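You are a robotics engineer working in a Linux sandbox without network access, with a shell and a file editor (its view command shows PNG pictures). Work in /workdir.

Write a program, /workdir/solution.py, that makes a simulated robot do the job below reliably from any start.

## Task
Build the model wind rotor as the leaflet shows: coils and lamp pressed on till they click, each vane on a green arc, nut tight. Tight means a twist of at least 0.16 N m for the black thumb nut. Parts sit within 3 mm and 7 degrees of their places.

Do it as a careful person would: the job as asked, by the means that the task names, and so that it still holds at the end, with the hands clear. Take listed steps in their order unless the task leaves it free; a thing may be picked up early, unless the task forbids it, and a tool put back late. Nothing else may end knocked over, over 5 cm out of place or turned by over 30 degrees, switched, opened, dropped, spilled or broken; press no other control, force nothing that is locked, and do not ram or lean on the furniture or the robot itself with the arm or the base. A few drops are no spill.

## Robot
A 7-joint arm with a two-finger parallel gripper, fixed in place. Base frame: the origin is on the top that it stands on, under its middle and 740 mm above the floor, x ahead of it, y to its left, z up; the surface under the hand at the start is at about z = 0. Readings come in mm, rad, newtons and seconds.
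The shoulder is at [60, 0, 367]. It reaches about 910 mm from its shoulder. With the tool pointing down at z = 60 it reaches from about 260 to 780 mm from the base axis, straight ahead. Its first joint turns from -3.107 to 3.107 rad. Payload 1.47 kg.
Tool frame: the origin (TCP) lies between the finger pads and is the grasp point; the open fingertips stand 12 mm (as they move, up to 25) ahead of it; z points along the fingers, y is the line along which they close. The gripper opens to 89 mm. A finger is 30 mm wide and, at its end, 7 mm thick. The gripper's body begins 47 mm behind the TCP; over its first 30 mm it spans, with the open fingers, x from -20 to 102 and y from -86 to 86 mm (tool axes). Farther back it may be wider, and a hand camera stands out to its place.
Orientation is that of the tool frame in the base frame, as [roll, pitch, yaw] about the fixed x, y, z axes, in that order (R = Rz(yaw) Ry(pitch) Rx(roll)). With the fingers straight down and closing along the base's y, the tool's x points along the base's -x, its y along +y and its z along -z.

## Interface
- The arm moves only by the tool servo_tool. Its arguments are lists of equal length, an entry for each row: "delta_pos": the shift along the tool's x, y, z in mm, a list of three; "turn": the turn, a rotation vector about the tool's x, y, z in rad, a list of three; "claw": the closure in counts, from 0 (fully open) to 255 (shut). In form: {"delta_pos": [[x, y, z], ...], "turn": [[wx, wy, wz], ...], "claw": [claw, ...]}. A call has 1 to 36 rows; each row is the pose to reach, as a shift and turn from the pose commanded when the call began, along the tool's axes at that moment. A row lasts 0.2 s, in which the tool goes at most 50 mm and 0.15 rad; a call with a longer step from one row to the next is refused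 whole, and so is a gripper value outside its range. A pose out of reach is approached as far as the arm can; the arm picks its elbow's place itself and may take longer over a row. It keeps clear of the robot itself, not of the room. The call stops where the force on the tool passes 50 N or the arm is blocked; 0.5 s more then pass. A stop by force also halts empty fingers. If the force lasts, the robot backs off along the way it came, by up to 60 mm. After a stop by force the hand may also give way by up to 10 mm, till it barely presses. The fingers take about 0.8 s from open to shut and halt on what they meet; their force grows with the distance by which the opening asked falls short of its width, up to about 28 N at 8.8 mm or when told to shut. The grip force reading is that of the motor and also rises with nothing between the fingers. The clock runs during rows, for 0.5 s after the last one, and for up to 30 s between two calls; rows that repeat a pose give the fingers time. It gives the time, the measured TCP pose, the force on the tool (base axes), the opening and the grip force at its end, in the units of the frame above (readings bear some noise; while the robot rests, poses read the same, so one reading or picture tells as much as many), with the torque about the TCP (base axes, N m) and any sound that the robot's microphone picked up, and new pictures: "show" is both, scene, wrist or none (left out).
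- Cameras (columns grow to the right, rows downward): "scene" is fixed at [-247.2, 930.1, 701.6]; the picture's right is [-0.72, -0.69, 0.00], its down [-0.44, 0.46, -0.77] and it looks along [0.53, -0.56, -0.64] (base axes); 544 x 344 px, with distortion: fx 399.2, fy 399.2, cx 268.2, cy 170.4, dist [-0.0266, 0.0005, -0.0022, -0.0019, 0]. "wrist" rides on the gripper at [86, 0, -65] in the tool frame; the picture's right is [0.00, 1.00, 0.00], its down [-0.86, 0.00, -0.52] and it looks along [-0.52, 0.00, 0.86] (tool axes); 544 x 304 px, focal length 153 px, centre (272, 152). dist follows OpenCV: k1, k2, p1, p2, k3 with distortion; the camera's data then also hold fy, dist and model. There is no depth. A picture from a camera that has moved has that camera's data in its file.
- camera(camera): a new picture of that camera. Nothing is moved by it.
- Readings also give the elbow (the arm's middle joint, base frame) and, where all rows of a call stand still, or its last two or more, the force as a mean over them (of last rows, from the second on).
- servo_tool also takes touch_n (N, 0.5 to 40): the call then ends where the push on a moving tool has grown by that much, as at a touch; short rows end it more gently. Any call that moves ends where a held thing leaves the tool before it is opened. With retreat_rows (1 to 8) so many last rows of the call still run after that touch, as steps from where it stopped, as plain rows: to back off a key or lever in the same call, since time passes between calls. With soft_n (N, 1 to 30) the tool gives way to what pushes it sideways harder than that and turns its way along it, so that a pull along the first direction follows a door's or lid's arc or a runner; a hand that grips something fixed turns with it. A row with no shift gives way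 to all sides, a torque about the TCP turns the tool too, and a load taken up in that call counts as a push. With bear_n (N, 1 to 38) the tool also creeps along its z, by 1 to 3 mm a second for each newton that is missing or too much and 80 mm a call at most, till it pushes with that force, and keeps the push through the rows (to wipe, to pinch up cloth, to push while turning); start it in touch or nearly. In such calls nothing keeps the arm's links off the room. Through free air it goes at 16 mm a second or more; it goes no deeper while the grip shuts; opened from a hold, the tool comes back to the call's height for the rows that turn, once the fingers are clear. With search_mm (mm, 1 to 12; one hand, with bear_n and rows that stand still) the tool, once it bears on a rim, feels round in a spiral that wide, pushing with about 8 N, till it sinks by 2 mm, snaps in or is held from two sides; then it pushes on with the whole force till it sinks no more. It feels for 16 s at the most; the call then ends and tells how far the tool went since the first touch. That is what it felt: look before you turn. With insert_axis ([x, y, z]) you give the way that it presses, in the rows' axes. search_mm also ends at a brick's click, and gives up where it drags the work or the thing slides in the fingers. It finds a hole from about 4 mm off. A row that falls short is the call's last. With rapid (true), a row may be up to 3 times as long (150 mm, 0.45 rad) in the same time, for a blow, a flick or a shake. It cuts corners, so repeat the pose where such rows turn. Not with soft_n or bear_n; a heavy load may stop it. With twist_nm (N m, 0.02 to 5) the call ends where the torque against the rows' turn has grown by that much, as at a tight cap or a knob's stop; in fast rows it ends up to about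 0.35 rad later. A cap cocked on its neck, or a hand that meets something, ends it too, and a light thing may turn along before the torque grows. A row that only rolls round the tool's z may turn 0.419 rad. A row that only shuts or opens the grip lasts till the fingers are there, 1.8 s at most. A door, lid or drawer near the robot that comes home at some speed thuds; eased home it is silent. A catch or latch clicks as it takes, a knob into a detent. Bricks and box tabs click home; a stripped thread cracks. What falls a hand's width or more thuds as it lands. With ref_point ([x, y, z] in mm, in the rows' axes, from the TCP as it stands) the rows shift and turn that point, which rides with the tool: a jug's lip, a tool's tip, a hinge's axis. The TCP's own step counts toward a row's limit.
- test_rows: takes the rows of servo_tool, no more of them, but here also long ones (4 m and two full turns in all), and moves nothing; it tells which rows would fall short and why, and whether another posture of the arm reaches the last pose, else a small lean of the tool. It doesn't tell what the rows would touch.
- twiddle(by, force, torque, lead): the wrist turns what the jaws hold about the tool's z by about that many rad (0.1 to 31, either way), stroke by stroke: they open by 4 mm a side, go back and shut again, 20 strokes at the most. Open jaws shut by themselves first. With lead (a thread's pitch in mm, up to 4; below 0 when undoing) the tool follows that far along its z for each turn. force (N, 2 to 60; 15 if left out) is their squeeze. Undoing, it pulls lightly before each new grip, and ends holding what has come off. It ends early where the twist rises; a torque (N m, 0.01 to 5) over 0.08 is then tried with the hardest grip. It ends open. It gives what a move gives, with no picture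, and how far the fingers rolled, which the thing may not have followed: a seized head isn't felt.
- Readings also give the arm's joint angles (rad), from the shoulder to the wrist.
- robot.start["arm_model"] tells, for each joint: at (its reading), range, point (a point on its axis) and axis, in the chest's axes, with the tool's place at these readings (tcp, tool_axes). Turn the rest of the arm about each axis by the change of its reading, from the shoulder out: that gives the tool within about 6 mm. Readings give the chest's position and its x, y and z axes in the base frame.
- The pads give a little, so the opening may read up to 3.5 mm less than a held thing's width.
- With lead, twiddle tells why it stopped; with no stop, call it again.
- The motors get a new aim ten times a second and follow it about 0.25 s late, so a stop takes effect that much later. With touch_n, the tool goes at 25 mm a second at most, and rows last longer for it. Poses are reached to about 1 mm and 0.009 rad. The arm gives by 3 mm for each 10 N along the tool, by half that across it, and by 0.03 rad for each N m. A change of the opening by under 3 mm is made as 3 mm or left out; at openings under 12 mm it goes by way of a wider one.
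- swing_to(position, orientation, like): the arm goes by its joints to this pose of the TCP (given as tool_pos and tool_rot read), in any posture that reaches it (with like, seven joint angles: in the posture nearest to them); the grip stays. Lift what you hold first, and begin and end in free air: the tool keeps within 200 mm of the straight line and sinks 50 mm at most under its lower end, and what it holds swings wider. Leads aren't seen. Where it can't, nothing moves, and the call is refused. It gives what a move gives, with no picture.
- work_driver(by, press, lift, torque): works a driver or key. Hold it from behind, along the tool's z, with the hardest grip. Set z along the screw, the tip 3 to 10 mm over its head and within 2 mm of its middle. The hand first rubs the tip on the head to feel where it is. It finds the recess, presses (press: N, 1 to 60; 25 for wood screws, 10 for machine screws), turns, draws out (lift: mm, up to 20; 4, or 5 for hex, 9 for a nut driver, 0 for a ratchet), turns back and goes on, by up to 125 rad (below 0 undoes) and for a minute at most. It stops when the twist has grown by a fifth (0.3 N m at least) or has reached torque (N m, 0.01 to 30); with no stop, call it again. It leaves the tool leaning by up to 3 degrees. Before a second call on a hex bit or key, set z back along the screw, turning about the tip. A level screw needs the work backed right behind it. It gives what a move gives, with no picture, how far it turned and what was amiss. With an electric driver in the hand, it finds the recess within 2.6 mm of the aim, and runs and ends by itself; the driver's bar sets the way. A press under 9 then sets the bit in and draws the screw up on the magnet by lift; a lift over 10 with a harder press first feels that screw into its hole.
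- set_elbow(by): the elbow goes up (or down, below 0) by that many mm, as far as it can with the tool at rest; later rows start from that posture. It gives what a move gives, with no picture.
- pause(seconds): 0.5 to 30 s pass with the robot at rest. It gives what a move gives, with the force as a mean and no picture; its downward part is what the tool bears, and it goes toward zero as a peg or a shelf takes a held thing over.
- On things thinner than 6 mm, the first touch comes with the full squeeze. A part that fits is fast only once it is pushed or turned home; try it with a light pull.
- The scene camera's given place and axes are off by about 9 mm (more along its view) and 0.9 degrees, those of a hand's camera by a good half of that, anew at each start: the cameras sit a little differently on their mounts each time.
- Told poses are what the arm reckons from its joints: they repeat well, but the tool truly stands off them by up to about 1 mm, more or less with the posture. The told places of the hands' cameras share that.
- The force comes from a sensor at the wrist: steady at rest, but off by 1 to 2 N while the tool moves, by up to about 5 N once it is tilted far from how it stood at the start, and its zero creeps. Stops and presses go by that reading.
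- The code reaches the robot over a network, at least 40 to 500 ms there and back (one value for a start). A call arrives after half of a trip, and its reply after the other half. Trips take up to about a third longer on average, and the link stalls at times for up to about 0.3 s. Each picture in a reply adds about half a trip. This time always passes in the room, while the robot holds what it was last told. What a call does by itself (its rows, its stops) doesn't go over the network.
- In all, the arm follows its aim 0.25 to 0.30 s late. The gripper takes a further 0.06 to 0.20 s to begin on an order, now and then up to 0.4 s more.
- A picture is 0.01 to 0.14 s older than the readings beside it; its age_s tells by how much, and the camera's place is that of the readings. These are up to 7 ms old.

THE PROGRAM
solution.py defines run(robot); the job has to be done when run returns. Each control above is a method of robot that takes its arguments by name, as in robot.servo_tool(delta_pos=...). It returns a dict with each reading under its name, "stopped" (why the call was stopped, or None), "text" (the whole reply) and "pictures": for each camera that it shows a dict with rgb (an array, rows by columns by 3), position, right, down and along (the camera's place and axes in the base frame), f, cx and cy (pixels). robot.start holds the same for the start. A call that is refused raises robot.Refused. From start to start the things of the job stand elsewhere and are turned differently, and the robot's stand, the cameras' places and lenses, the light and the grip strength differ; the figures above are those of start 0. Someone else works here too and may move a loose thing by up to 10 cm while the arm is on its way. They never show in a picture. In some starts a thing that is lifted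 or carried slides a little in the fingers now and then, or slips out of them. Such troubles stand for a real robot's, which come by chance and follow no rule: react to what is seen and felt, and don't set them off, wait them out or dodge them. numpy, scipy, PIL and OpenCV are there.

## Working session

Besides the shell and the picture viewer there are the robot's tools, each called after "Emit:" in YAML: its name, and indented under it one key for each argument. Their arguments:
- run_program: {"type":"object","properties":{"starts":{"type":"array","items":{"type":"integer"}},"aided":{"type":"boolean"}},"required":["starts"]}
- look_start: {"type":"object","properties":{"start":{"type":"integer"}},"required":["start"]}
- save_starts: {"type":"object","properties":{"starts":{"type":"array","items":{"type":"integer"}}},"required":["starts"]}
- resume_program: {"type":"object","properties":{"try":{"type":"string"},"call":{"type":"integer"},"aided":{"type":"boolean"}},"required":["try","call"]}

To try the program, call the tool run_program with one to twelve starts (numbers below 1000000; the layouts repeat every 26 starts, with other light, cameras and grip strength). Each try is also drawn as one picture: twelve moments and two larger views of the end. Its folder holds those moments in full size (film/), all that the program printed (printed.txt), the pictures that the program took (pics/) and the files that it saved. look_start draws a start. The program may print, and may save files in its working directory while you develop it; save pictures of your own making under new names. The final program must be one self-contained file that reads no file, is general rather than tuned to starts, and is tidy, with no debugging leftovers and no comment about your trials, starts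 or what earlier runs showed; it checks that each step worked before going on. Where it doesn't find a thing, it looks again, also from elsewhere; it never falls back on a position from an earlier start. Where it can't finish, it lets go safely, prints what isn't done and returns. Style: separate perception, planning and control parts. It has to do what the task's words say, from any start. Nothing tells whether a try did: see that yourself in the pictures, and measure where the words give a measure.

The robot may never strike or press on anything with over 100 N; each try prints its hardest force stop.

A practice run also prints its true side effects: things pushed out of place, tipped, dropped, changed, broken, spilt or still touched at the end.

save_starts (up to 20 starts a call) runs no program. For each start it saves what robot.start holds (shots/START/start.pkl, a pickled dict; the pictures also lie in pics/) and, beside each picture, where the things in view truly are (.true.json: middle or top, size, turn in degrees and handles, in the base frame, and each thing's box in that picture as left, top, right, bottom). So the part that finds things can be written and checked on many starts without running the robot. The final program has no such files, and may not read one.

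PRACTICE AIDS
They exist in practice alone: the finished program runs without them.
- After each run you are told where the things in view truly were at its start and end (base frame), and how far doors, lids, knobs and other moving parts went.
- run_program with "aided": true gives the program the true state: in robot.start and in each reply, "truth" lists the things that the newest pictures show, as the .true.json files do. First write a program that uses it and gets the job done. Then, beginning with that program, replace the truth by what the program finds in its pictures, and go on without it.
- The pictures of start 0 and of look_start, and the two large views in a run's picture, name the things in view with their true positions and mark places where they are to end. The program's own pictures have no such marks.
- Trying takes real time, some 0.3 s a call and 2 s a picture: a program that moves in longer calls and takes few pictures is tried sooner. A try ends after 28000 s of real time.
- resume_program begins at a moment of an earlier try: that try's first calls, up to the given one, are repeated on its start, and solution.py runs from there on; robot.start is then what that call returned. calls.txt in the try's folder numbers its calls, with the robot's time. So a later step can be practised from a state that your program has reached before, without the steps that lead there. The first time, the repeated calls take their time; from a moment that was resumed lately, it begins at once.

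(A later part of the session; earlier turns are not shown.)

```bash
cd /workdir && cat src/c_search.py
```

```text
# ======================================================================================
# Perception: finding things in a chart of the table
# ======================================================================================

def band(inner, outer, x0=0.0):
    return lambda x, y: (np.hypot(x - x0, y) >= inner) & (np.hypot(x - x0, y) < outer)


def patch(half_x, y0, y1):
    return lambda x, y: (abs(x) < half_x) & (y > y0) & (y < y1)


def border(half_x, half_y, inner, outer):
    return lambda x, y: abs(np.maximum(abs(x) - half_x, abs(y) - half_y) - (inner + outer) / 2) < (outer - inner) / 2


class Pattern:
    """How a thing looks from above at height z: regions that have a tone and regions that lack one."""

    def __init__(self, z, size, period, has, lacks):
        self.z, self.size, self.has, self.lacks = z, size, has, lacks
        self.cell = 2 if size < 35 else 4 if size < 100 else 8
        self.yaws = np.arange(0, period, min(0.4, 1.5 * self.cell / size)) if period else [0.0]

    def kernel(self, region, yaw):
        count = math.ceil(self.size / self.cell) * 2 + 1
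        x, y = np.meshgrid(*[(shares(3 * count) - 0.5) * count * self.cell] * 2)
        inside = region(x * math.cos(yaw) + y * math.sin(yaw), y * math.cos(yaw) - x * math.sin(yaw))
        return (inside.reshape(count, 3, count, 3).sum((1, 3)) / inside.sum()).astype(np.float32)


class Chart:
    """The tones of the table from above, merged from several views, in cells of 2 mm."""

    def __init__(self, views, low, high, screens=()):
        self.views, self.screens, self.layers = views, screens, {}
        self.low = np.array(low[:2], float)
        self.counts = np.ceil((np.array(high[:2]) - self.low) / 8).astype(int) * 4

    def grid(self, z, cell):
        x, y = (self.low[k] + (np.arange(self.counts[k] * 2 // cell) + 0.5) * cell for k in (0, 1))
        return np.stack(np.broadcast_arrays(x[None], y[:, None], z), -1)

    def layer(self, z):
        if z not in self.layers:
            coarse, fine = self.grid(z, 8), self.grid(z, 2)
            total, weights = np.zeros(fine.shape[:2] + (len(TONES),), np.float32), np.full(fine.shape[:2], 1e-9)
            for view in self.views:
                steep = unit(view.eye - coarse)[..., 2]
                seen = steep > 0.4
                seen[seen] = view.shows(coarse[seen], self.screens)
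                weight = cv2.resize(ndimage.binary_erosion(seen, border_value=1) * steep ** (6 if z < 40 else 1), None, fx=4, fy=4)
                used = weight > 0
                uv = view.project(fine[used])
                total[used] += np.hstack([sample(some, uv) for some in np.dsplit(view.tones, 3)]) * weight[used, None]
                weights += weight
            self.layers[z] = (total / weights[..., None]).clip(0, 1).astype(np.float32)
        return self.layers[z]

    def find(self, pattern, count, known=()):
        """The likeliest places of the pattern outside the known things, as (score, flat pose)."""
        grid, maps, found = self.grid(0, pattern.cell), {}, []
        free = np.ones(grid.shape[:2], np.uint8)
        for thing in known:
            corners = (thing.points[:, :2] - self.low) / pattern.cell
            cv2.fillConvexPoly(free, cv2.convexHull(corners.astype(np.int32)), 0)
        for tone, _ in pattern.has + pattern.lacks:
            layer = self.layer(pattern.z)[..., TONES.index(tone)]
            maps[tone] = cv2.resize(layer, free.shape[::-1], interpolation=cv2.INTER_AREA) * free
        kernels = [[(tone, pattern.kernel(region, yaw)) for tone, region in pattern.has + pattern.lacks]
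                   for yaw in pattern.yaws]
        for turn in range(count):
            if turn == 0 or pattern.cell > 2:
                means = np.array([[cv2.filter2D(maps[tone], -1, kernel, borderType=cv2.BORDER_CONSTANT)
                                   for tone, kernel in row] for row in kernels])
                scores = means[:, :len(pattern.has)].prod(1) * (1 - means[:, len(pattern.has):]).prod(1)
            scores *= free
            k, row, column = np.unravel_index(scores.argmax(), scores.shape)
            found.append((scores.max(), flat_pose(grid[row, column], pattern.yaws[k])))
            local = carry(inverse(found[-1][1]), grid)
            free[norm(local) < 18] = 0
            tone, region = pattern.has[0]
            maps[tone][ndimage.binary_dilation(region(local[..., 0], local[..., 1]), iterations=2)] *= 0.3
        return [(score, pose) for score, pose in found if score > 0.04]


def board_pattern(bare):
    return Pattern(12, 235, math.pi, [("wood", border(135, 155, -18, -2))] + [("wood", border(135, 155, -bare, -2))] * 2,
                   [("wood", border(135, 155, 2, 18))] * 2)


def round_pattern(z, inner, outer, *tones):
    around = band(outer + 3, outer * 1.2 + 7)
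    return Pattern(z, outer * 1.2 + 7, 0, [(tone, band(inner, outer - 1)) for tone in tones] + [("ground", around)],
                   [(tones[0], around)])


LYING_LAMP = Pattern(21, 26, 2 * math.pi, [("yellow", band(0, 8, 7)), ("white", band(0, 8, -9))],
                     [("yellow", band(20, 26)), ("white", band(20, 26))])
LYING_VANE = Pattern(21, 62, math.pi, [("green", patch(42, -19, 19))] * 2, [("green", border(43, 21, 4, 12))])
DARK_RING, YELLOW_RING = round_pattern(21, 0, 13.5, "dark", "spot"), round_pattern(21, 0, 11, "yellow")
PATTERNS = {GREEN_PLATE: round_pattern(12, 0, 72, "green"), WHITE_PLATE: round_pattern(12, 20, 72, "white"),
            DISC: Pattern(12, 70, 0, [("dark", band(0, 26)), ("dark", band(45, 52)), ("ground", band(55, 68))], [("ground", band(0, 50))]),
            BASE: Pattern(21, 150, math.pi, [("slate", border(100, 75, -30, -2)), ("ground", border(100, 75, 3, 18))], []),
            COLLAR: round_pattern(12, 4, 11, "red"),
            TUBE: Pattern(75, 18, 0, [("spot", band(0, 8)), ("ground", band(11, 17))], [("ground", band(0, 7)), ("spot", band(11, 17))]),
            COIL: DARK_RING, NUT: DARK_RING, BEARING: YELLOW_RING, LAMP: YELLOW_RING,
            VANE_BOARD: board_pattern(135), DISC_BOARD: board_pattern(18)}
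LYING_PATTERNS = {VANE: LYING_VANE, LAMP: LYING_LAMP}

# Turns about a shape's own axis that a pattern cannot tell apart.
QUARTER = np.arange(0, 90, 15) * DEG
LOOKALIKE_TURNS = {BASE: (0, math.pi), VANE_BOARD: (0, math.pi), VANE: np.arange(8) * math.pi / 4,
                   GREEN_PLATE: QUARTER, WHITE_PLATE: QUARTER, DISC: QUARTER}


def best_views(thing, views, screens, count=3):
    points = carry(thing.pose, thing.shape.points[::1 + len(thing.shape.points) // 30])
    points = points[points[:, 2] < points[:, 2].min() + 100]
    worth = [view.shows(points, screens).mean() ** 2 / norm(view.eye - points.mean(0)) ** 2 for view in views]
    return [views[k] for k in np.argsort(worth)[::-1][:count] if worth[k] >= 0.25 * max(worth)]


def credit(thing, views, others=()):
    """How well the views bear the thing out, from 0 to 1."""
    score = np.mean([agreement(thing, view, others) for view in views])
    if thing.shape is VANE and not thing.upright:
        points = carry(thing.pose, VANE.middle + (VANE.points[::5] - VANE.middle) * 0.85)
        green = [sample(view.tones[..., 0], view.project(points[view.shows(points, others)])) for view in views]
        score *= np.concatenate(green + [[0]]).clip(0, 1).mean() ** 2
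    return score


def settle(shape, poses, views, give, others=(), reach=4):
    """Fits the shape from each of the poses and their lookalikes, and returns the best (credit, thing)."""
    trials = [Thing(shape, turned(pose, pose[:3, 2] * turn, carry(pose, shape.middle)))
              for pose in poses for turn in LOOKALIKE_TURNS.get(shape, [0])]
    for thing in trials:
        fit([thing], views, give, np.geomspace(reach, 2, 4), others)
    best = max(trials, key=lambda thing: credit(thing, views, others))
    fit([best], views, give, (2, 1.5), others)
    return credit(best, views, others), best


def close_fit(shape, thing, views, others):
    """The (credit, thing) that close views show at a thing's place; one that stands is level unless they show otherwise."""
    score, seen = settle(shape, [thing.pose], views, FLAT if thing.upright else FREE, others, 8)
    if thing.upright or score < 0.5:
        poses = [seen.pose]
        if shape.radius < 16 and score < 0.5:
            foot = at_height(seen.middle, thing.points[:, 2].min())
            poses += [shifted(turn @ lying_poses(shape)[0], foot) for turn in turns(12)] + [make_pose(foot)]
        loose_score, loose = settle(shape, poses, views, FREE, others, 8)
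        if loose_score > score + 0.12:
            return loose_score, loose
    return score, seen


def held_pose(held, view, others, was_lying):
    """The pose of a held part, which may have slid downward and turned between the pads."""
    pose, big = held.pose, held.shape.size > 45
    frame = axes_from(pose[:3, 2], np.cross(view.tool[:3, 1], pose[:3, 2]) + 1e-3 * view.tool[:3, 0])
    firm = [0.2, 0.4, 0.3, 0.002, 0.005, 0.002]
    loose = [5 if was_lying or held.shape in SLABS else 0.4, 0.8, 10, 0.02 if big else 0.003, 0.1, 0.2 if big else 0.002]
    trials = []
    for give, reach in (firm, 1.5), (loose, 3), (loose, 6), (loose, 10):
        seen = Thing(held.shape, pose)
        fit([seen], [view], give, np.geomspace(reach, 1.5, round(reach)), others, frame=frame)
        trials.append((agreement(seen, view, others) + (0.15 if give is firm and not big else 0) - 0.003 * reach, seen))
    seen = max(trials, key=lambda trial: trial[0])[1]
    DBG.note(load=inverse(view.tool) @ seen.pose, shape=held.shape.name)  #DBG
    off = inverse(pose) @ seen.pose; DBG.say('load', [int(100 * t[0]) for t in trials], carry(off, held.shape.middle) - held.shape.middle, rotvec(off) / DEG, DBG.error(seen))  #DBG
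    return seen.pose if agreement(seen, view, others) > 0.3 else pose


def search(chart, scene, shapes, lying=False):
    """Finds things of these shapes, which share a pattern, as far as they are there."""
    pattern = (LYING_PATTERNS if lying else PATTERNS)[shapes[0]]
    boards = scene.all(VANE_BOARD, DISC_BOARD)
    known = [thing for thing in scene.things if thing.shape not in (TABLE, BACKDROP) and thing not in boards]
    spare = 0 if pattern is LYING_VANE else {2: 7, 4: 2, 8: 1}[pattern.cell]
    table = []
    for likeness, spot in chart.find(pattern, len(shapes) + spare, boards if shapes[0] in (VANE_BOARD, DISC_BOARD) else known):
        if pattern.cell < 8:
            spot = shifted(spot, EZ * scene.floor(place_of(spot)))
            likeness /= 1 + (min([apart(board.middle, place_of(spot)) for board in boards] or [0]) / 380) ** 6
        row = {}
        for shape in set(shapes):
            pose = spot @ lying_poses(shape)[0] if lying else spot
            views = best_views(Thing(shape, pose), chart.views, chart.screens)
            score, thing = settle(shape, [pose], views, FREE if lying else FLAT, chart.screens)
            row[shape] = score * likeness ** 0.5, thing
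        table.append([row[shape] for shape in shapes])
    scores = np.array([[score for score, _ in row] for row in table]).reshape(-1, len(shapes))
    chosen = [table[i][j] for i, j in zip(*linear_sum_assignment(scores, maximize=True))]
    DBG.found = sorted(scores.max(1), reverse=True)  #DBG
    return [thing for score, thing in chosen if score > 0.1]


def scan(views, scene, shape, goal):
    """The likeliest poses of a part by its outline alone: on its way into the goal, or at rest anywhere in sight."""
    def best(pose, shifts):
        thing = Thing(shape, pose)
        near = sorted(views, key=lambda view: norm(view.project(thing.middle) - view.centre * [1, 0.7]))[:2]
        scores = np.mean([view.match(thing, shifts, [scene.stand]) for view in near], 0)
        return scores.max(), Thing(shape, shifted(pose, shifts[scores.argmax()]))

    rests = [] if shape is VANE else [np.eye(4)]
    if shape.radius < 16:
        count = 48 if shape is TUBE else 16
        rests += [turn @ lying_poses(shape)[0] for turn in turns(count)[:count if shape is LAMP else count // 2]]
    hits = [best(goal.anchor.pose @ seat, np.outer(np.arange(0, goal.rise + 2, 2), EZ)) for seat in goal.seats[:8]]
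    cells = np.array([(x, y, 0) for x in range(-24, 25, 2) for y in range(-24, 25, 2)])
    for x, y in itertools.product(*(range(low, high, 50) for low, high in zip(*WORKSPACE))):
        if any(apart(view.eye, (x, y)) < 0.9 * view.eye[2] for view in views):
            shifts = cells + np.outer(scene.floor(cells + (x, y, 0)), EZ)
            hits += [best(shifted(rest, (x, y, 0)), shifts) for rest in rests]
    hits = (thing for _, thing in sorted(hits, key=lambda hit: -hit[0]) if not scene.is_taken(thing))
    return [settle(shape, [thing.pose], best_views(thing, views, [scene.stand]), FLAT, scene.screens(thing), 3)[1]
            for thing in itertools.islice(hits, 12)]


def candidates(views, scene, shape, goal):
    """Where a part that is missing may be, the likeliest first."""
    chart, found = Chart(views, *WORKSPACE, scene.all(STAND, LEAFLET)), scan(views, scene, shape, goal)
    for lying, patterns in enumerate((PATTERNS, LYING_PATTERNS)):
        found += search(chart, scene, [shape], lying) if shape in patterns else []
    found.sort(key=lambda thing: -credit(thing, best_views(thing, views, chart.screens), scene.screens(thing)))
    DBG.say('candidates', [(np.round(t.middle), t.upright, round(credit(t, best_views(t, views, chart.screens), scene.screens(t)), 2)) for t in found[:5]])  #DBG
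    return [thing for k, thing in enumerate(found) if all(norm(thing.middle - other.middle) > 12 for other in found[:k])]


def find_leaflet(views, scene):
    """Finds the leaflet, which stands behind the gap between the boards and parallel to them."""
    boards = scene.all(VANE_BOARD, DISC_BOARD)
    gap = np.mean([place_of(board.pose) for board in boards], 0)
    bench = flat_pose(gap, yaw_of(boards[0].pose) + math.pi * ((gap - SHOULDER) @ boards[0].pose[:3, 1] < 0))
    poses = [bench @ make_pose((x, y, 0)) for x in range(-100, 101, 20) for y in range(150, 231, 10)]
    views = best_views(Thing(LEAFLET, poses[len(poses) // 2]), views, [scene.stand])
    return settle(LEAFLET, poses, views, FLAT * [1, 1, 1, 1, 1, 0.02], [scene.stand])[1]


def take_white(views, screens):
    """Sets the camera's white by the white plate, which is the brightest big disc on a darker ground."""
    grid = Chart(views, *WORKSPACE).grid(12, 8)
    colours = np.zeros(grid.shape)
    nearest = np.full(grid.shape[:2], math.inf)
    for view in views:
        closer = (apart(grid, view.eye) < nearest) & view.shows(grid.reshape(-1, 3), screens).reshape(nearest.shape)
        colours[closer], nearest[closer] = sample(view.rgb, view.project(grid[closer])), apart(grid[closer], view.eye)
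    pattern, light = Pattern(12, 100, 0, [], []), colours.min(-1)
    inside, around = (pattern.kernel(region, 0) > 0 for region in (band(24, 66), band(78, 94)))
    score = ndimage.percentile_filter(light, 25, footprint=inside) - ndimage.percentile_filter(light, 75, footprint=around)
    plate = apart(grid, grid[np.unravel_index(score.argmax(), score.shape)]) < 62
    views[0].camera.white = np.median(colours[plate], 0)


def take_stock(views, scene, wanted):
    """Adds to the scene what it lacks of the wanted shapes, as far as the views show it."""
    chart = None
    for shapes, lying in SEARCH_ORDER:
        lacking = [shape for shape in shapes for _ in range(wanted.count(shape) - len(scene.all(shape)))]
        if lacking:
            if chart is None or chart.screens != scene.all(STAND, LEAFLET):
                chart = Chart(views, *WORKSPACE, scene.all(STAND, LEAFLET))
            scene.things += search(chart, scene, lacking, lying)
            DBG.stock.append((shapes[0].name[:3], [int(100 * x) for x in DBG.found]))  #DBG


WORKSPACE = (-400, -850), (950, 850)
SEARCH_ORDER = [((VANE_BOARD,), False), ((DISC_BOARD,), False), ((BASE,), False),
                ((GREEN_PLATE,), False), ((WHITE_PLATE,), False), ((DISC,), False),
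                ((VANE,), True), ((LAMP,), True), ((LAMP, BEARING), False), ((COIL, NUT), False),
                ((COLLAR,), False), ((TUBE,), False)]
```

```bash
cd /workdir && cat src/d_planning.py src/d_qgrips.py
```

```text
# ======================================================================================
# Planning: the arm's postures, free room and routes
# ======================================================================================

SHOULDER = np.array([60.0, 0.0, 367.0])
UPPER_ARM, FOREARM, WRIST = np.array([[52.5, 0, 293], [-77.5, 0, 342.5], [-76, 0, 247]])
LOWEST_JOINTS = np.array([-2.9, -1.5, -1, 0.62, -1.5, -1.55, -2.97])
HIGHEST_JOINTS = np.array([2.9, 1.9, 1, 3.155, 1.5, 2.95, 2.97])
ARM_RADIUS, CEILING, ROUTE_MARGIN = 50.0, 310.0, 20.0
FOREARM_BALLS = np.concatenate([[(0, 30, 0), (0, -30, 0)], np.linspace((-77.5, 0, 70), FOREARM, 8)])
HOUSING_BALLS = np.array([(0, -48, 0), (0, -45, -40), (0, -25, -90)])
WRIST_BALLS = np.array([(-76, 0, -25), (-76, 0, 10), (-38, 0, 0)])
SLABS = {VANE_BOARD: BOARD_TOP, DISC_BOARD: BOARD_TOP, BASE: BASE_TOP, DISC: 8.6, WHITE_PLATE: PLATE, GREEN_PLATE: PLATE}
SIDESTEPS = [np.zeros(3)] + [heading(k * math.pi / 4) * length for length in (35, 70) for k in range(8)]


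def arm_chain(joints):
    """The middles of balls that fill the arm from its elbow on, and the tool's pose, at these joint angles."""
    turns = [rotation(axis * angle) for axis, angle in zip((EZ, EY, EZ, EY, EZ, EY, EZ), joints)]
    upper = turns[0] @ turns[1] @ turns[2]
    fore = upper @ turns[3]
    last = fore @ turns[4] @ turns[5]
    elbow = SHOULDER + upper @ UPPER_ARM
    wrist = elbow + fore @ FOREARM
    balls = [elbow + FOREARM_BALLS @ fore.T, wrist + HOUSING_BALLS @ (fore @ turns[4]).T, wrist + WRIST_BALLS @ last.T]
    return np.concatenate(balls), make_pose(wrist + last @ WRIST, last @ turns[6] * [-1, -1, 1])


def posture(pose):
    """The joint angles, elbow up and wrist unflipped, that give the tool this pose; else None."""
    x, y, z, tcp = pose[:3].T
    roll = np.linspace(-math.pi, math.pi, 121)
    offset = np.outer(np.cos(roll), x) - np.outer(np.sin(roll), y)
    wrist = tcp - WRIST[2] * z + WRIST[0] * offset - SHOULDER
    upper, fore, span = norm(UPPER_ARM), norm(FOREARM), norm(wrist)
    swing, slope = np.arctan2(wrist[:, 1], wrist[:, 0]), np.arccos(wrist[:, 2] / span)
    at_shoulder = np.arccos(((upper ** 2 + span ** 2 - fore ** 2) / (2 * upper * span)).clip(-1, 1))
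    at_wrist = np.arccos(((fore ** 2 + span ** 2 - upper ** 2) / (2 * fore * span)).clip(-1, 1))
    lift = slope - at_shoulder - math.atan2(UPPER_ARM[0], UPPER_ARM[2])
    pitch = slope + at_wrist - math.atan2(FOREARM[0], FOREARM[2])
    along = heading(swing) * np.sin(pitch)[:, None] + np.outer(np.cos(pitch), EZ)
    side, hinge = heading(swing + math.pi / 2), np.cross(offset, z)
    twist = np.arctan2((hinge * np.cross(along, side)).sum(1), (hinge * side).sum(1))
    bend = np.arctan2((offset * along).sum(1), along @ z)
    joints = np.column_stack([swing, lift, 0 * roll, pitch - lift, twist, bend, roll])
    misfit = (along * hinge).sum(1)
    roots = np.flatnonzero(misfit[:-1] * misfit[1:] <= 0)
    if not len(roots):
        return None
    k = roots[np.abs(twist[roots]).argmin()]
    found = joints[k] + (joints[k + 1] - joints[k]) * misfit[k] / (misfit[k] - misfit[k + 1] + 1e-15)
    return found if np.all((found > LOWEST_JOINTS) & (found < HIGHEST_JOINTS)) and norm(wrist[k, :2]) > 110 else None


def tool_down(position, side, lean=0.0):
    """The tool pointing down with its camera toward the heading side, and leaning that way."""
    return flat_pose(position, side) @ spin(EY * lean) @ spin(EX * math.pi)


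def high_posture(joints, radius):
    """A posture with the tool high up and pointing down, and the first and the last joint as in these."""
    raised = posture(tool_down(at_height(SHOULDER + EX * radius, CEILING), 0))
    return np.concatenate([joints[:1], raised[1:6], joints[6:]])


def strain(joints):
    """How awkward a posture is: 0 at ease, about 1 near a limit."""
    return (joints[4] / 1.3) ** 4 + (joints[6] / 2.9) ** 8 + max(0, 1.1 - joints[3]) + max(0, joints[3] - 2.95) * 4 + max(0, 0.35 - abs(joints[5])) * 3


class Scene:
    """What is known to stand on the table, and the tool's poses at which something went wrong."""

    def __init__(self):
        self.table, self.stand = Thing(TABLE, np.eye(4)), Thing(STAND, np.eye(4))
        self.things, self.mishaps = [self.table, self.stand], []

    def all(self, *shapes):
        return [thing for thing in self.things if thing.shape in shapes]

    def loose(self, *shapes):
        return [thing for thing in self.all(*shapes) if not thing.carrier]

    def built(self, *shapes):
        return [thing for thing in self.all(*shapes) if thing.carrier]

    def screens(self, thing):
        """The things that may hide this one."""
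        return [other for other in self.things if other is not thing and other.shape not in (TABLE, BACKDROP, VANE_BOARD, DISC_BOARD)
                and apart(other.middle, thing.middle) < other.shape.size + thing.shape.size + 80]

    def shift(self, thing, motion):
        """Moves a thing and all that is built on it."""
        thing.pose = motion @ thing.pose
        for rider in self.things:
            if rider.carrier is thing:
                self.shift(rider, motion)

    def floor(self, points):
        """The height of the topmost flat face under each point."""
        heights = np.zeros(np.shape(points)[:-1])
        for slab in self.all(*SLABS):
            inside = slab.shape.solids[0].distance(carry(inverse(slab.pose), points) * [1, 1, 0] + EZ) < 0
            heights = np.maximum(heights, inside * (slab.pose[2, 3] + SLABS[slab.shape]))
        return heights

    def is_taken(self, thing):
        """Whether a known part fills the place where this one is thought to be."""
        return any(thing.gap(other, 1) < -3 for other in self.screens(thing) if other.shape is not BASE)

    def rest(self, thing):
        """Raises a thing that was seen to reach into what it lies on."""
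        if not thing.upright:
            depth = -min(thing.gap(floor, 0.1) for floor in self.all(TABLE, VANE_BOARD, DISC_BOARD))
            thing.pose = shifted(thing.pose, EZ * depth)

    def covers(self, thing):
        """Whether another loose thing lies on this one."""
        lifted = [Thing(thing.shape, shifted(thing.pose, EZ * height)) for height in (6, 12, 18)]
        return any(other.middle[2] > thing.middle[2] and min(body.gap(other, 1) for body in lifted) < -0.8
                   for other in self.screens(thing) if not other.upright)

    def room(self, body, limit, ignore=()):
        for thing in self.things:
            if limit > 0 and thing not in ignore:
                limit = body.gap(thing, limit)
        return limit

    def clearance(self, pose, opening, load=None, limit=30.0, ignore=()):
        """The free room round the hand, the arm and a load, which is a thing posed in the tool's frame."""
        joints = posture(pose)
        if joints is None:
            return -math.inf
        limit = self.room(Thing(hand_shape(round(opening)), pose), limit, ignore)
        if load:
            limit = self.room(Thing(load.shape, pose @ load.pose), limit, ignore)
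        balls, tall = arm_chain(joints)[0], [thing for thing in self.things if thing.pose[2, 3] + thing.shape.height > 100]
        return min([limit] + [thing.shape.distance(carry(inverse(thing.pose), balls), 90) - ARM_RADIUS for thing in tall])

    def is_free(self, poses, opening, load, margin, ignore=()):
        return all(self.clearance(pose, opening, load, margin, ignore) >= margin for pose in poses)

    def exits(self, pose, opening, load=None):
        """Ways into free room as (corner, end): straight up or, failing that, first aside."""
        margin = np.clip(self.clearance(pose, opening, load) - 1, 0.1, 5)
        for aside in SIDESTEPS:
            ends = [shifted(pose, aside)]
            if not self.is_free(steps(pose, ends[0], 18, 1), opening, load, margin):
                continue
            while ends[-1][2, 3] < CEILING - 5:
                above = shifted(ends[-1], EZ * min(45, CEILING - ends[-1][2, 3]))
                if not self.is_free(steps(ends[-1], above, 23, 1), opening, load, margin):
                    break
                ends.append(above)
            found = [(ends[0], end) for end in ends if self.is_free([end], opening, load, ROUTE_MARGIN)]
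            if found:
                return found
        return []

    def route(self, start, goal, opening, load=None):
        """The lowest free way as (way out, legs by the joints, way in), or None."""
        def leg(first, last):
            joints = np.linspace(first, last, 2 + int(norm((last - first) * [1.5, 1.5, 1, 1, 1, 1, 0.6]) / 0.11))
            return [arm_chain(angles)[1] for angles in joints[1:]]

        pairs = sorted(itertools.product(self.exits(start, opening, load), self.exits(goal, opening, load)),
                       key=lambda pair: sum(end[2, 3] ** 2 for _, end in pair))
        for stops, radius in [((), 0)] + list(itertools.product(([0.5], [0, 1]), (380, 300, 460))):
            for way_out, way_in in pairs:
                first, last = posture(way_out[1]), posture(way_in[1])
                postures = [first] + [high_posture(first + (last - first) * share, radius) for share in stops] + [last]
                legs = [leg(*ends) for ends in zip(postures, postures[1:])]
                legs[-1][-1] = way_in[1]
                if self.is_free(sum(legs, []), opening, load, ROUTE_MARGIN):
                    return way_out, legs, way_in
        return None

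    def is_open(self, pose, opening, load=None):
        """Whether a way leads from the pose to high above the table."""
        return self.route(pose, arm_chain(high_posture(posture(pose), 300))[1], opening, load) is not None


# ======================================================================================
# Planning: grips, places and viewpoints
# ======================================================================================

PLAY = 10  # how much wider than a part the fingers open


class Grip:
    """The tool's pose in an upright part's frame, given by how far out and up a corner of the fingertips lies."""

    def __init__(self, width, lean, out, up, corner=15, side=0, cost=0.0, roll=0, aside=0):
        axes = tool_down((0, 0, 0), side * DEG, lean * DEG)
        self.pose = shifted(axes, heading(side * DEG) * out + EY * aside + EZ * up - carry(axes, (corner, 0, finger_tip(width))))
        self.pose, self.width, self.cost = self.pose @ spin(EZ * roll * DEG), width, cost


class Grasp:
    """A way to take a thing: a grip, from which the tool may be skewed as far as the shutting fingers put right."""

    def __init__(self, thing, grip, pose, skew):
        self.thing, self.grip, self.cost = thing, grip, grip.cost + 4 * abs(skew) + abs((pose @ grip.pose)[2, 1])
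        self.opening = grip.width / math.cos(skew) + 30 * abs(math.tan(skew)) + PLAY
        self.hold = inverse(thing.pose) @ turned(pose @ grip.pose, EZ * skew, carry(pose @ grip.pose, EZ * 20))

    @property
    def pose(self):
        return self.thing.pose @ self.hold

    def above(self, distance):
        """The pose from which the open fingers come down on both sides of the thing."""
        return shifted(self.pose, unit(EZ - self.pose[:3, 1] * self.pose[2, 1]) * distance)


def chord_grips(leans, ups, rolls=(0, 12, -12, 25, -25)):
    """Grips on a vane's two posts, also with the pads turned about its length."""
    return [Grip(2 * (POST * math.cos(turn * DEG) + POST_RADIUS), lean, -depth - POST * abs(math.sin(turn * DEG)), up, -15, side + turn,
                 abs(lean - leans[0][0]) / 40 + 1.5 / depth + abs(up - ups[0]) / 60 + (turn / 20) ** 2, roll)
            for lean, roll in leans for depth in (8, 3, 1.3) for up in ups for side in (90, -90) for turn in rolls]


CHORD_GRIPS = chord_grips([(45, 0), (32, 0), (56, 0), (54, 180)], (22, 33, 10))
TOP_GRIPS = [Grip(20, lean, -9 * math.tan(lean * DEG), VANE_END - 18, 0, side, abs(abs(lean) - 12) / 60,
                  aside=(VANE_APEX - POST_RADIUS) / 2) for lean in (12, -12, 0, 20, -20) for side in (0, 180)]
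GRIPS = {LAMP: [Grip(21, 0, 15, 4), Grip(21, 18, 15, 1, cost=0.1)]
         + [Grip(21, lean, out + less, -3, cost=abs(lean - 35) / 60 + less / 6 + 0.2, roll=roll)
            for lean, out, roll in ((35, 16, 0), (45, 13, 0), (55, 9, 0), (54, 9, 180)) for less in (0, 2, 4)],
         COIL: [Grip(26, 20, 12, 2), Grip(26, 33, 14, 2, cost=0.2)],
         BEARING: [Grip(22, 33, 14, 5)], DISC: [Grip(22, 33, 15, 10.5)], WHITE_PLATE: [Grip(32, 33, 15, 7.5)],
         TUBE: [Grip(18, 33, 16, 40), Grip(18, 45, 14, 40, cost=0.4)], VANE: TOP_GRIPS,
         GREEN_PLATE: [Grip(28, 0, 15, 8), Grip(28, 10, 15, 7.5, cost=0.3)],
         COLLAR: [Grip(22, 0, 15, 2), Grip(22, 10, 13, 1.5, cost=0.3)], NUT: [Grip(30, 0, 15, 3)]}
PRESSING = [Grip(0, 0, 15, 0), Grip(0, 20, 0, 0, cost=0.2), Grip(0, 33, 0, 0, cost=0.5)]
LEANS = list(itertools.product((0, 20, 35, 50), (0, 180)))


@functools.lru_cache(maxsize=None)
def standing_grips(shape):
    """Grips with which a part can be stood on a free place, however it stands or lies now."""
    if shape is VANE:
        return CHORD_GRIPS
    usual = GRIPS[shape][0]
    up = carry(usual.pose, (15, 0, finger_tip(usual.width)))[2]
    grips = [Grip(usual.width, lean, min(15, 0.5 * (shape.height - up) / math.tan(lean * DEG + 0.01)), up, cost=lean / 60, roll=roll)
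             for lean, roll in LEANS]
    for lean, roll in itertools.product((35, 45, 55), (0, 180)) if shape.radius < 16 else ():
        out = 30 * math.cos(lean * DEG) + 1.5 - shape.radius
        up = min(8, shape.height / 2 - 1) - out * math.tan(lean * DEG)
        grips.append(Grip(usual.width, lean, out, up, cost=1 + abs(lean - 45) / 40, roll=roll))
    return grips


@functools.lru_cache(maxsize=None)
def laying_grips(shape):
    """Grips with which a part that lies can be laid on a free place."""
    if shape is VANE:
        leans = [(90, 0), (90, 180), (72, 0), (72, 180), (40, 180)]
        return CHORD_GRIPS + chord_grips(leans, (15, 40, 60), (0, 12, -12, 25, -25, 38, -38))
    across = [Grip(GRIPS[shape][0].width, 90 - lean, -depth, shape.height / 2 + up - lean / 5, -15, 0, lean / 60 + 2 / depth, roll)
              for lean, roll in LEANS for depth in (shape.radius - 2.5, 3) for up in (15, 6)]
    lengthwise = [Grip(shape.height, 90, -depth, shape.height / 2, 0, 0, 0.3 + abs(aside) / 20 + 0.5 / depth, roll, aside)
                  for roll in (90, -90) for aside in (0, 6, -6, 10, -10) for depth in (shape.radius - 3, 0.5)]
    return across + lengthwise


def alike(thing):
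    """The poses at which a thing looks and fits as it does at its own."""
    if thing.shape is VANE:
        return [thing.pose, thing.pose @ spin(EY * math.pi)]
    if thing.shape in (DISC, WHITE_PLATE):
        return [thing.pose @ turn for turn in turns(4)]
    poses = [thing.pose]
    if thing.shape not in (LAMP, GREEN_PLATE):
        poses.append(thing.pose @ make_pose(EZ * thing.shape.height, rotation(EX * math.pi)))
    if thing.upright:
        return [pose @ turn for pose in poses for turn in turns(24) if pose[2, 2] > 0]
    return [make_pose(place_of(pose), axes_from(pose[:3, 2], EZ)) @ spin(EZ * roll * DEG)
            for pose in poses for roll in (0, 14, -14, 28, -28)]


def effort(scene, poses, opening, ignore=()):
    """How tight and awkward these poses are for the hand and the arm; infinite where they won't do."""
    total = 0.0
    for pose in poses:
        room = scene.clearance(pose, opening, None, 20, ignore)
        if room < 0.3:
            return math.inf
        total += 3 / (room + 1) - 3 / 21 + strain(posture(pose))
    return total / len(poses) + sum(max(np.divide(difference(poses[0], mishap), (170, 0.45))) < 1 for mishap in scene.mishaps)


def best_first(options, effort_of):
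    """Yields the items of (cost, item) pairs by cost plus effort, and works an effort out only when it matters."""
    heap = sorted((cost, k, False, item) for k, (cost, item) in enumerate(options))
    while heap and heap[0][0] < math.inf:
        cost, k, whole, item = heapq.heappop(heap)
        if whole:
            yield item
        else:
            heapq.heappush(heap, (cost + effort_of(item), k, True, item))


class Goal:
    """Seats on an anchor, how high above them a part first meets a pin or a hole, and how high it is let go."""

    def __init__(self, anchor, seats, rise, drop=0.0):
        self.anchor, self.seats, self.rise, self.drop = anchor, seats, rise, drop

    def seat_of(self, thing):
        """The pose of the seat on which the thing has come down, if any."""
        for pose in (self.anchor.pose @ seat for seat in self.seats):
            off = thing.middle - carry(pose, thing.shape.middle)
            if thing.upright and norm(off[:2]) < 3.5 and -6 < off[2] < 3 + self.drop / 3:
                return pose
        return None

    def ranked(self, scene, load, opening):
        """Yields (effort, seat) for the seats that the load can be brought to, the best first."""
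        def total(k):
            efforts[k] = effort(scene, column(ends[k], heights), opening)
            return efforts[k]

        heights, efforts = np.linspace(self.drop, self.rise + 10, 3 + int(self.rise / 30)), {}
        ends = [self.anchor.pose @ seat @ inverse(load.pose) for seat in self.seats]
        postures = [posture(shifted(end, EZ * self.drop)) for end in ends]
        for k in best_first([(strain(joints), k) for k, joints in enumerate(postures) if joints is not None], total):
            if scene.is_open(shifted(ends[k], EZ * heights[-1]), opening, load):
                yield efforts[k], self.seats[k]


def all_grasps(thing, grips, most_skew):
    return [Grasp(thing, grip, pose, skew * DEG) for pose in alike(thing) for grip in grips
            if (pose @ grip.pose)[2, 2] < -0.3 for skew in ([0] if thing.upright else range(-most_skew, most_skew + 1, 13))]


def taking_effort(scene, grasp):
    taking = effort(scene, [grasp.above(distance) for distance in (0.7, 8, 25, 50)], grasp.opening, [grasp.thing])
    shuts = taking < math.inf and scene.is_free([grasp.above(0.7)], grasp.grip.width, None, 0.3, [grasp.thing])
    return taking if shuts else math.inf


def grasps(scene, things, grips, goal, most_skew):
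    """Yields the grasps with which one of the things can be brought to the goal, the best first."""
    @functools.lru_cache(maxsize=None)
    def placing(grip):
        load = Thing(things[0].shape, inverse(grip.pose))
        return next(goal.ranked(scene, load, grip.width + PLAY), [math.inf])[0]

    def total(grasp):
        taking = taking_effort(scene, grasp)
        return taking + placing(grasp.grip) if taking < math.inf else taking

    options = [(grasp.cost, grasp) for thing in things if not scene.covers(thing) for grasp in all_grasps(thing, grips, most_skew)]
    return (grasp for grasp in itertools.islice(best_first(options, total), 30) if scene.is_open(grasp.above(45), grasp.opening))


def stopover(scene, shape, anchor, seats, grips, rise, drop):
    """A goal made of those seats that are free and from which one of the grips takes the part again."""
    def serves(thing):
        return (scene.room(thing, 5, scene.all(TABLE, VANE_BOARD, DISC_BOARD)) >= 5
                and any(taking_effort(scene, grasp) < 2.5 for grasp in all_grasps(thing, grips, 0)))

    return Goal(anchor, [seat for seat in seats if serves(Thing(shape, anchor.pose @ seat))], rise, drop)


def free_spots(scene, near):
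    """The three handiest flat places with room round them, among the things on the table."""
    grid = np.array([(x, y, 0.0) for x, y in itertools.product(*(range(low, high, 15) for low, high in zip(*WORKSPACE)))])
    known = Delaunay(np.concatenate([thing.points[:, :2] for thing in scene.all(STAND, VANE_BOARD, DISC_BOARD)]))
    grid = grid[known.find_simplex(grid[:, :2]) >= 0]
    grid[:, 2] = scene.floor(grid)
    bother = apart(grid, near) / 400 + ((apart(grid, SHOULDER) - 430) / 120) ** 2 + 100 * (grid[:, 2] > BOARD_TOP + 1)
    for thing in scene.things[1:]:
        is_board = thing.shape in (VANE_BOARD, DISC_BOARD)
        room = np.min([solid.distance(carry(inverse(thing.pose), grid)) for solid in thing.shape.solids[is_board:]], 0)
        bother += (min(130, 45 + thing.top[2] * (not is_board)) / room.clip(1)) ** 4
    spots = []
    for _ in range(3):
        spots.append(make_pose(grid[bother.argmin()]))
        bother[apart(grid, place_of(spots[-1])) < 60] = math.inf
    return spots


def detours(scene, things):
    """Yields (things, grips, goal, most skew) for bringing one of the things to where it stands, or lies, better."""
    shape, spots = things[0].shape, free_spots(scene, things[0].middle)
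    if shape is VANE:
        holders = [make_pose(holder + EZ * VANE_END) @ turn for holder in HOLDERS for turn in turns(2)]
        stand = stopover(scene, shape, scene.all(VANE_BOARD)[0], holders, TOP_GRIPS, VANE_TIP - VANE_END, 0)
    else:
        stand = stopover(scene, shape, scene.table, [spot @ turn for spot in spots for turn in turns(12)], GRIPS[shape], 9, 9)
    yield things, standing_grips(shape), stand, 13
    lying = [thing for thing in things if not thing.upright]
    if lying:
        seats = [spot @ turn @ pose for spot in spots for turn in turns(8) for pose in lying_poses(shape)]
        handy = sorted(standing_grips(shape), key=lambda grip: grip.cost)[:20]
        yield lying, laying_grips(shape), stopover(scene, shape, scene.table, seats, handy, 6, 6), 39


def viewpoints(point, height, offset, joints):
    """Yields tool poses that high above the point and that far beside it, the handiest first."""
    def bother(pose):
        angles = posture(pose)
        return math.inf if angles is None else strain(angles) + 0.3 * abs(angles[6] - joints[6])

    outward, options = azimuth(point - SHOULDER), []
    for side, lean in itertools.product(outward + np.arange(-150, 151, 30) * DEG, np.array([0, 15, 30, 45, -20, -35]) * DEG):
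        pose = tool_down(point + EZ * height - heading(side) * offset, side)
        options.append((3 * abs(lean), turned(pose, heading(outward - math.pi / 2) * lean, point)))
    return best_first(options, bother)
```

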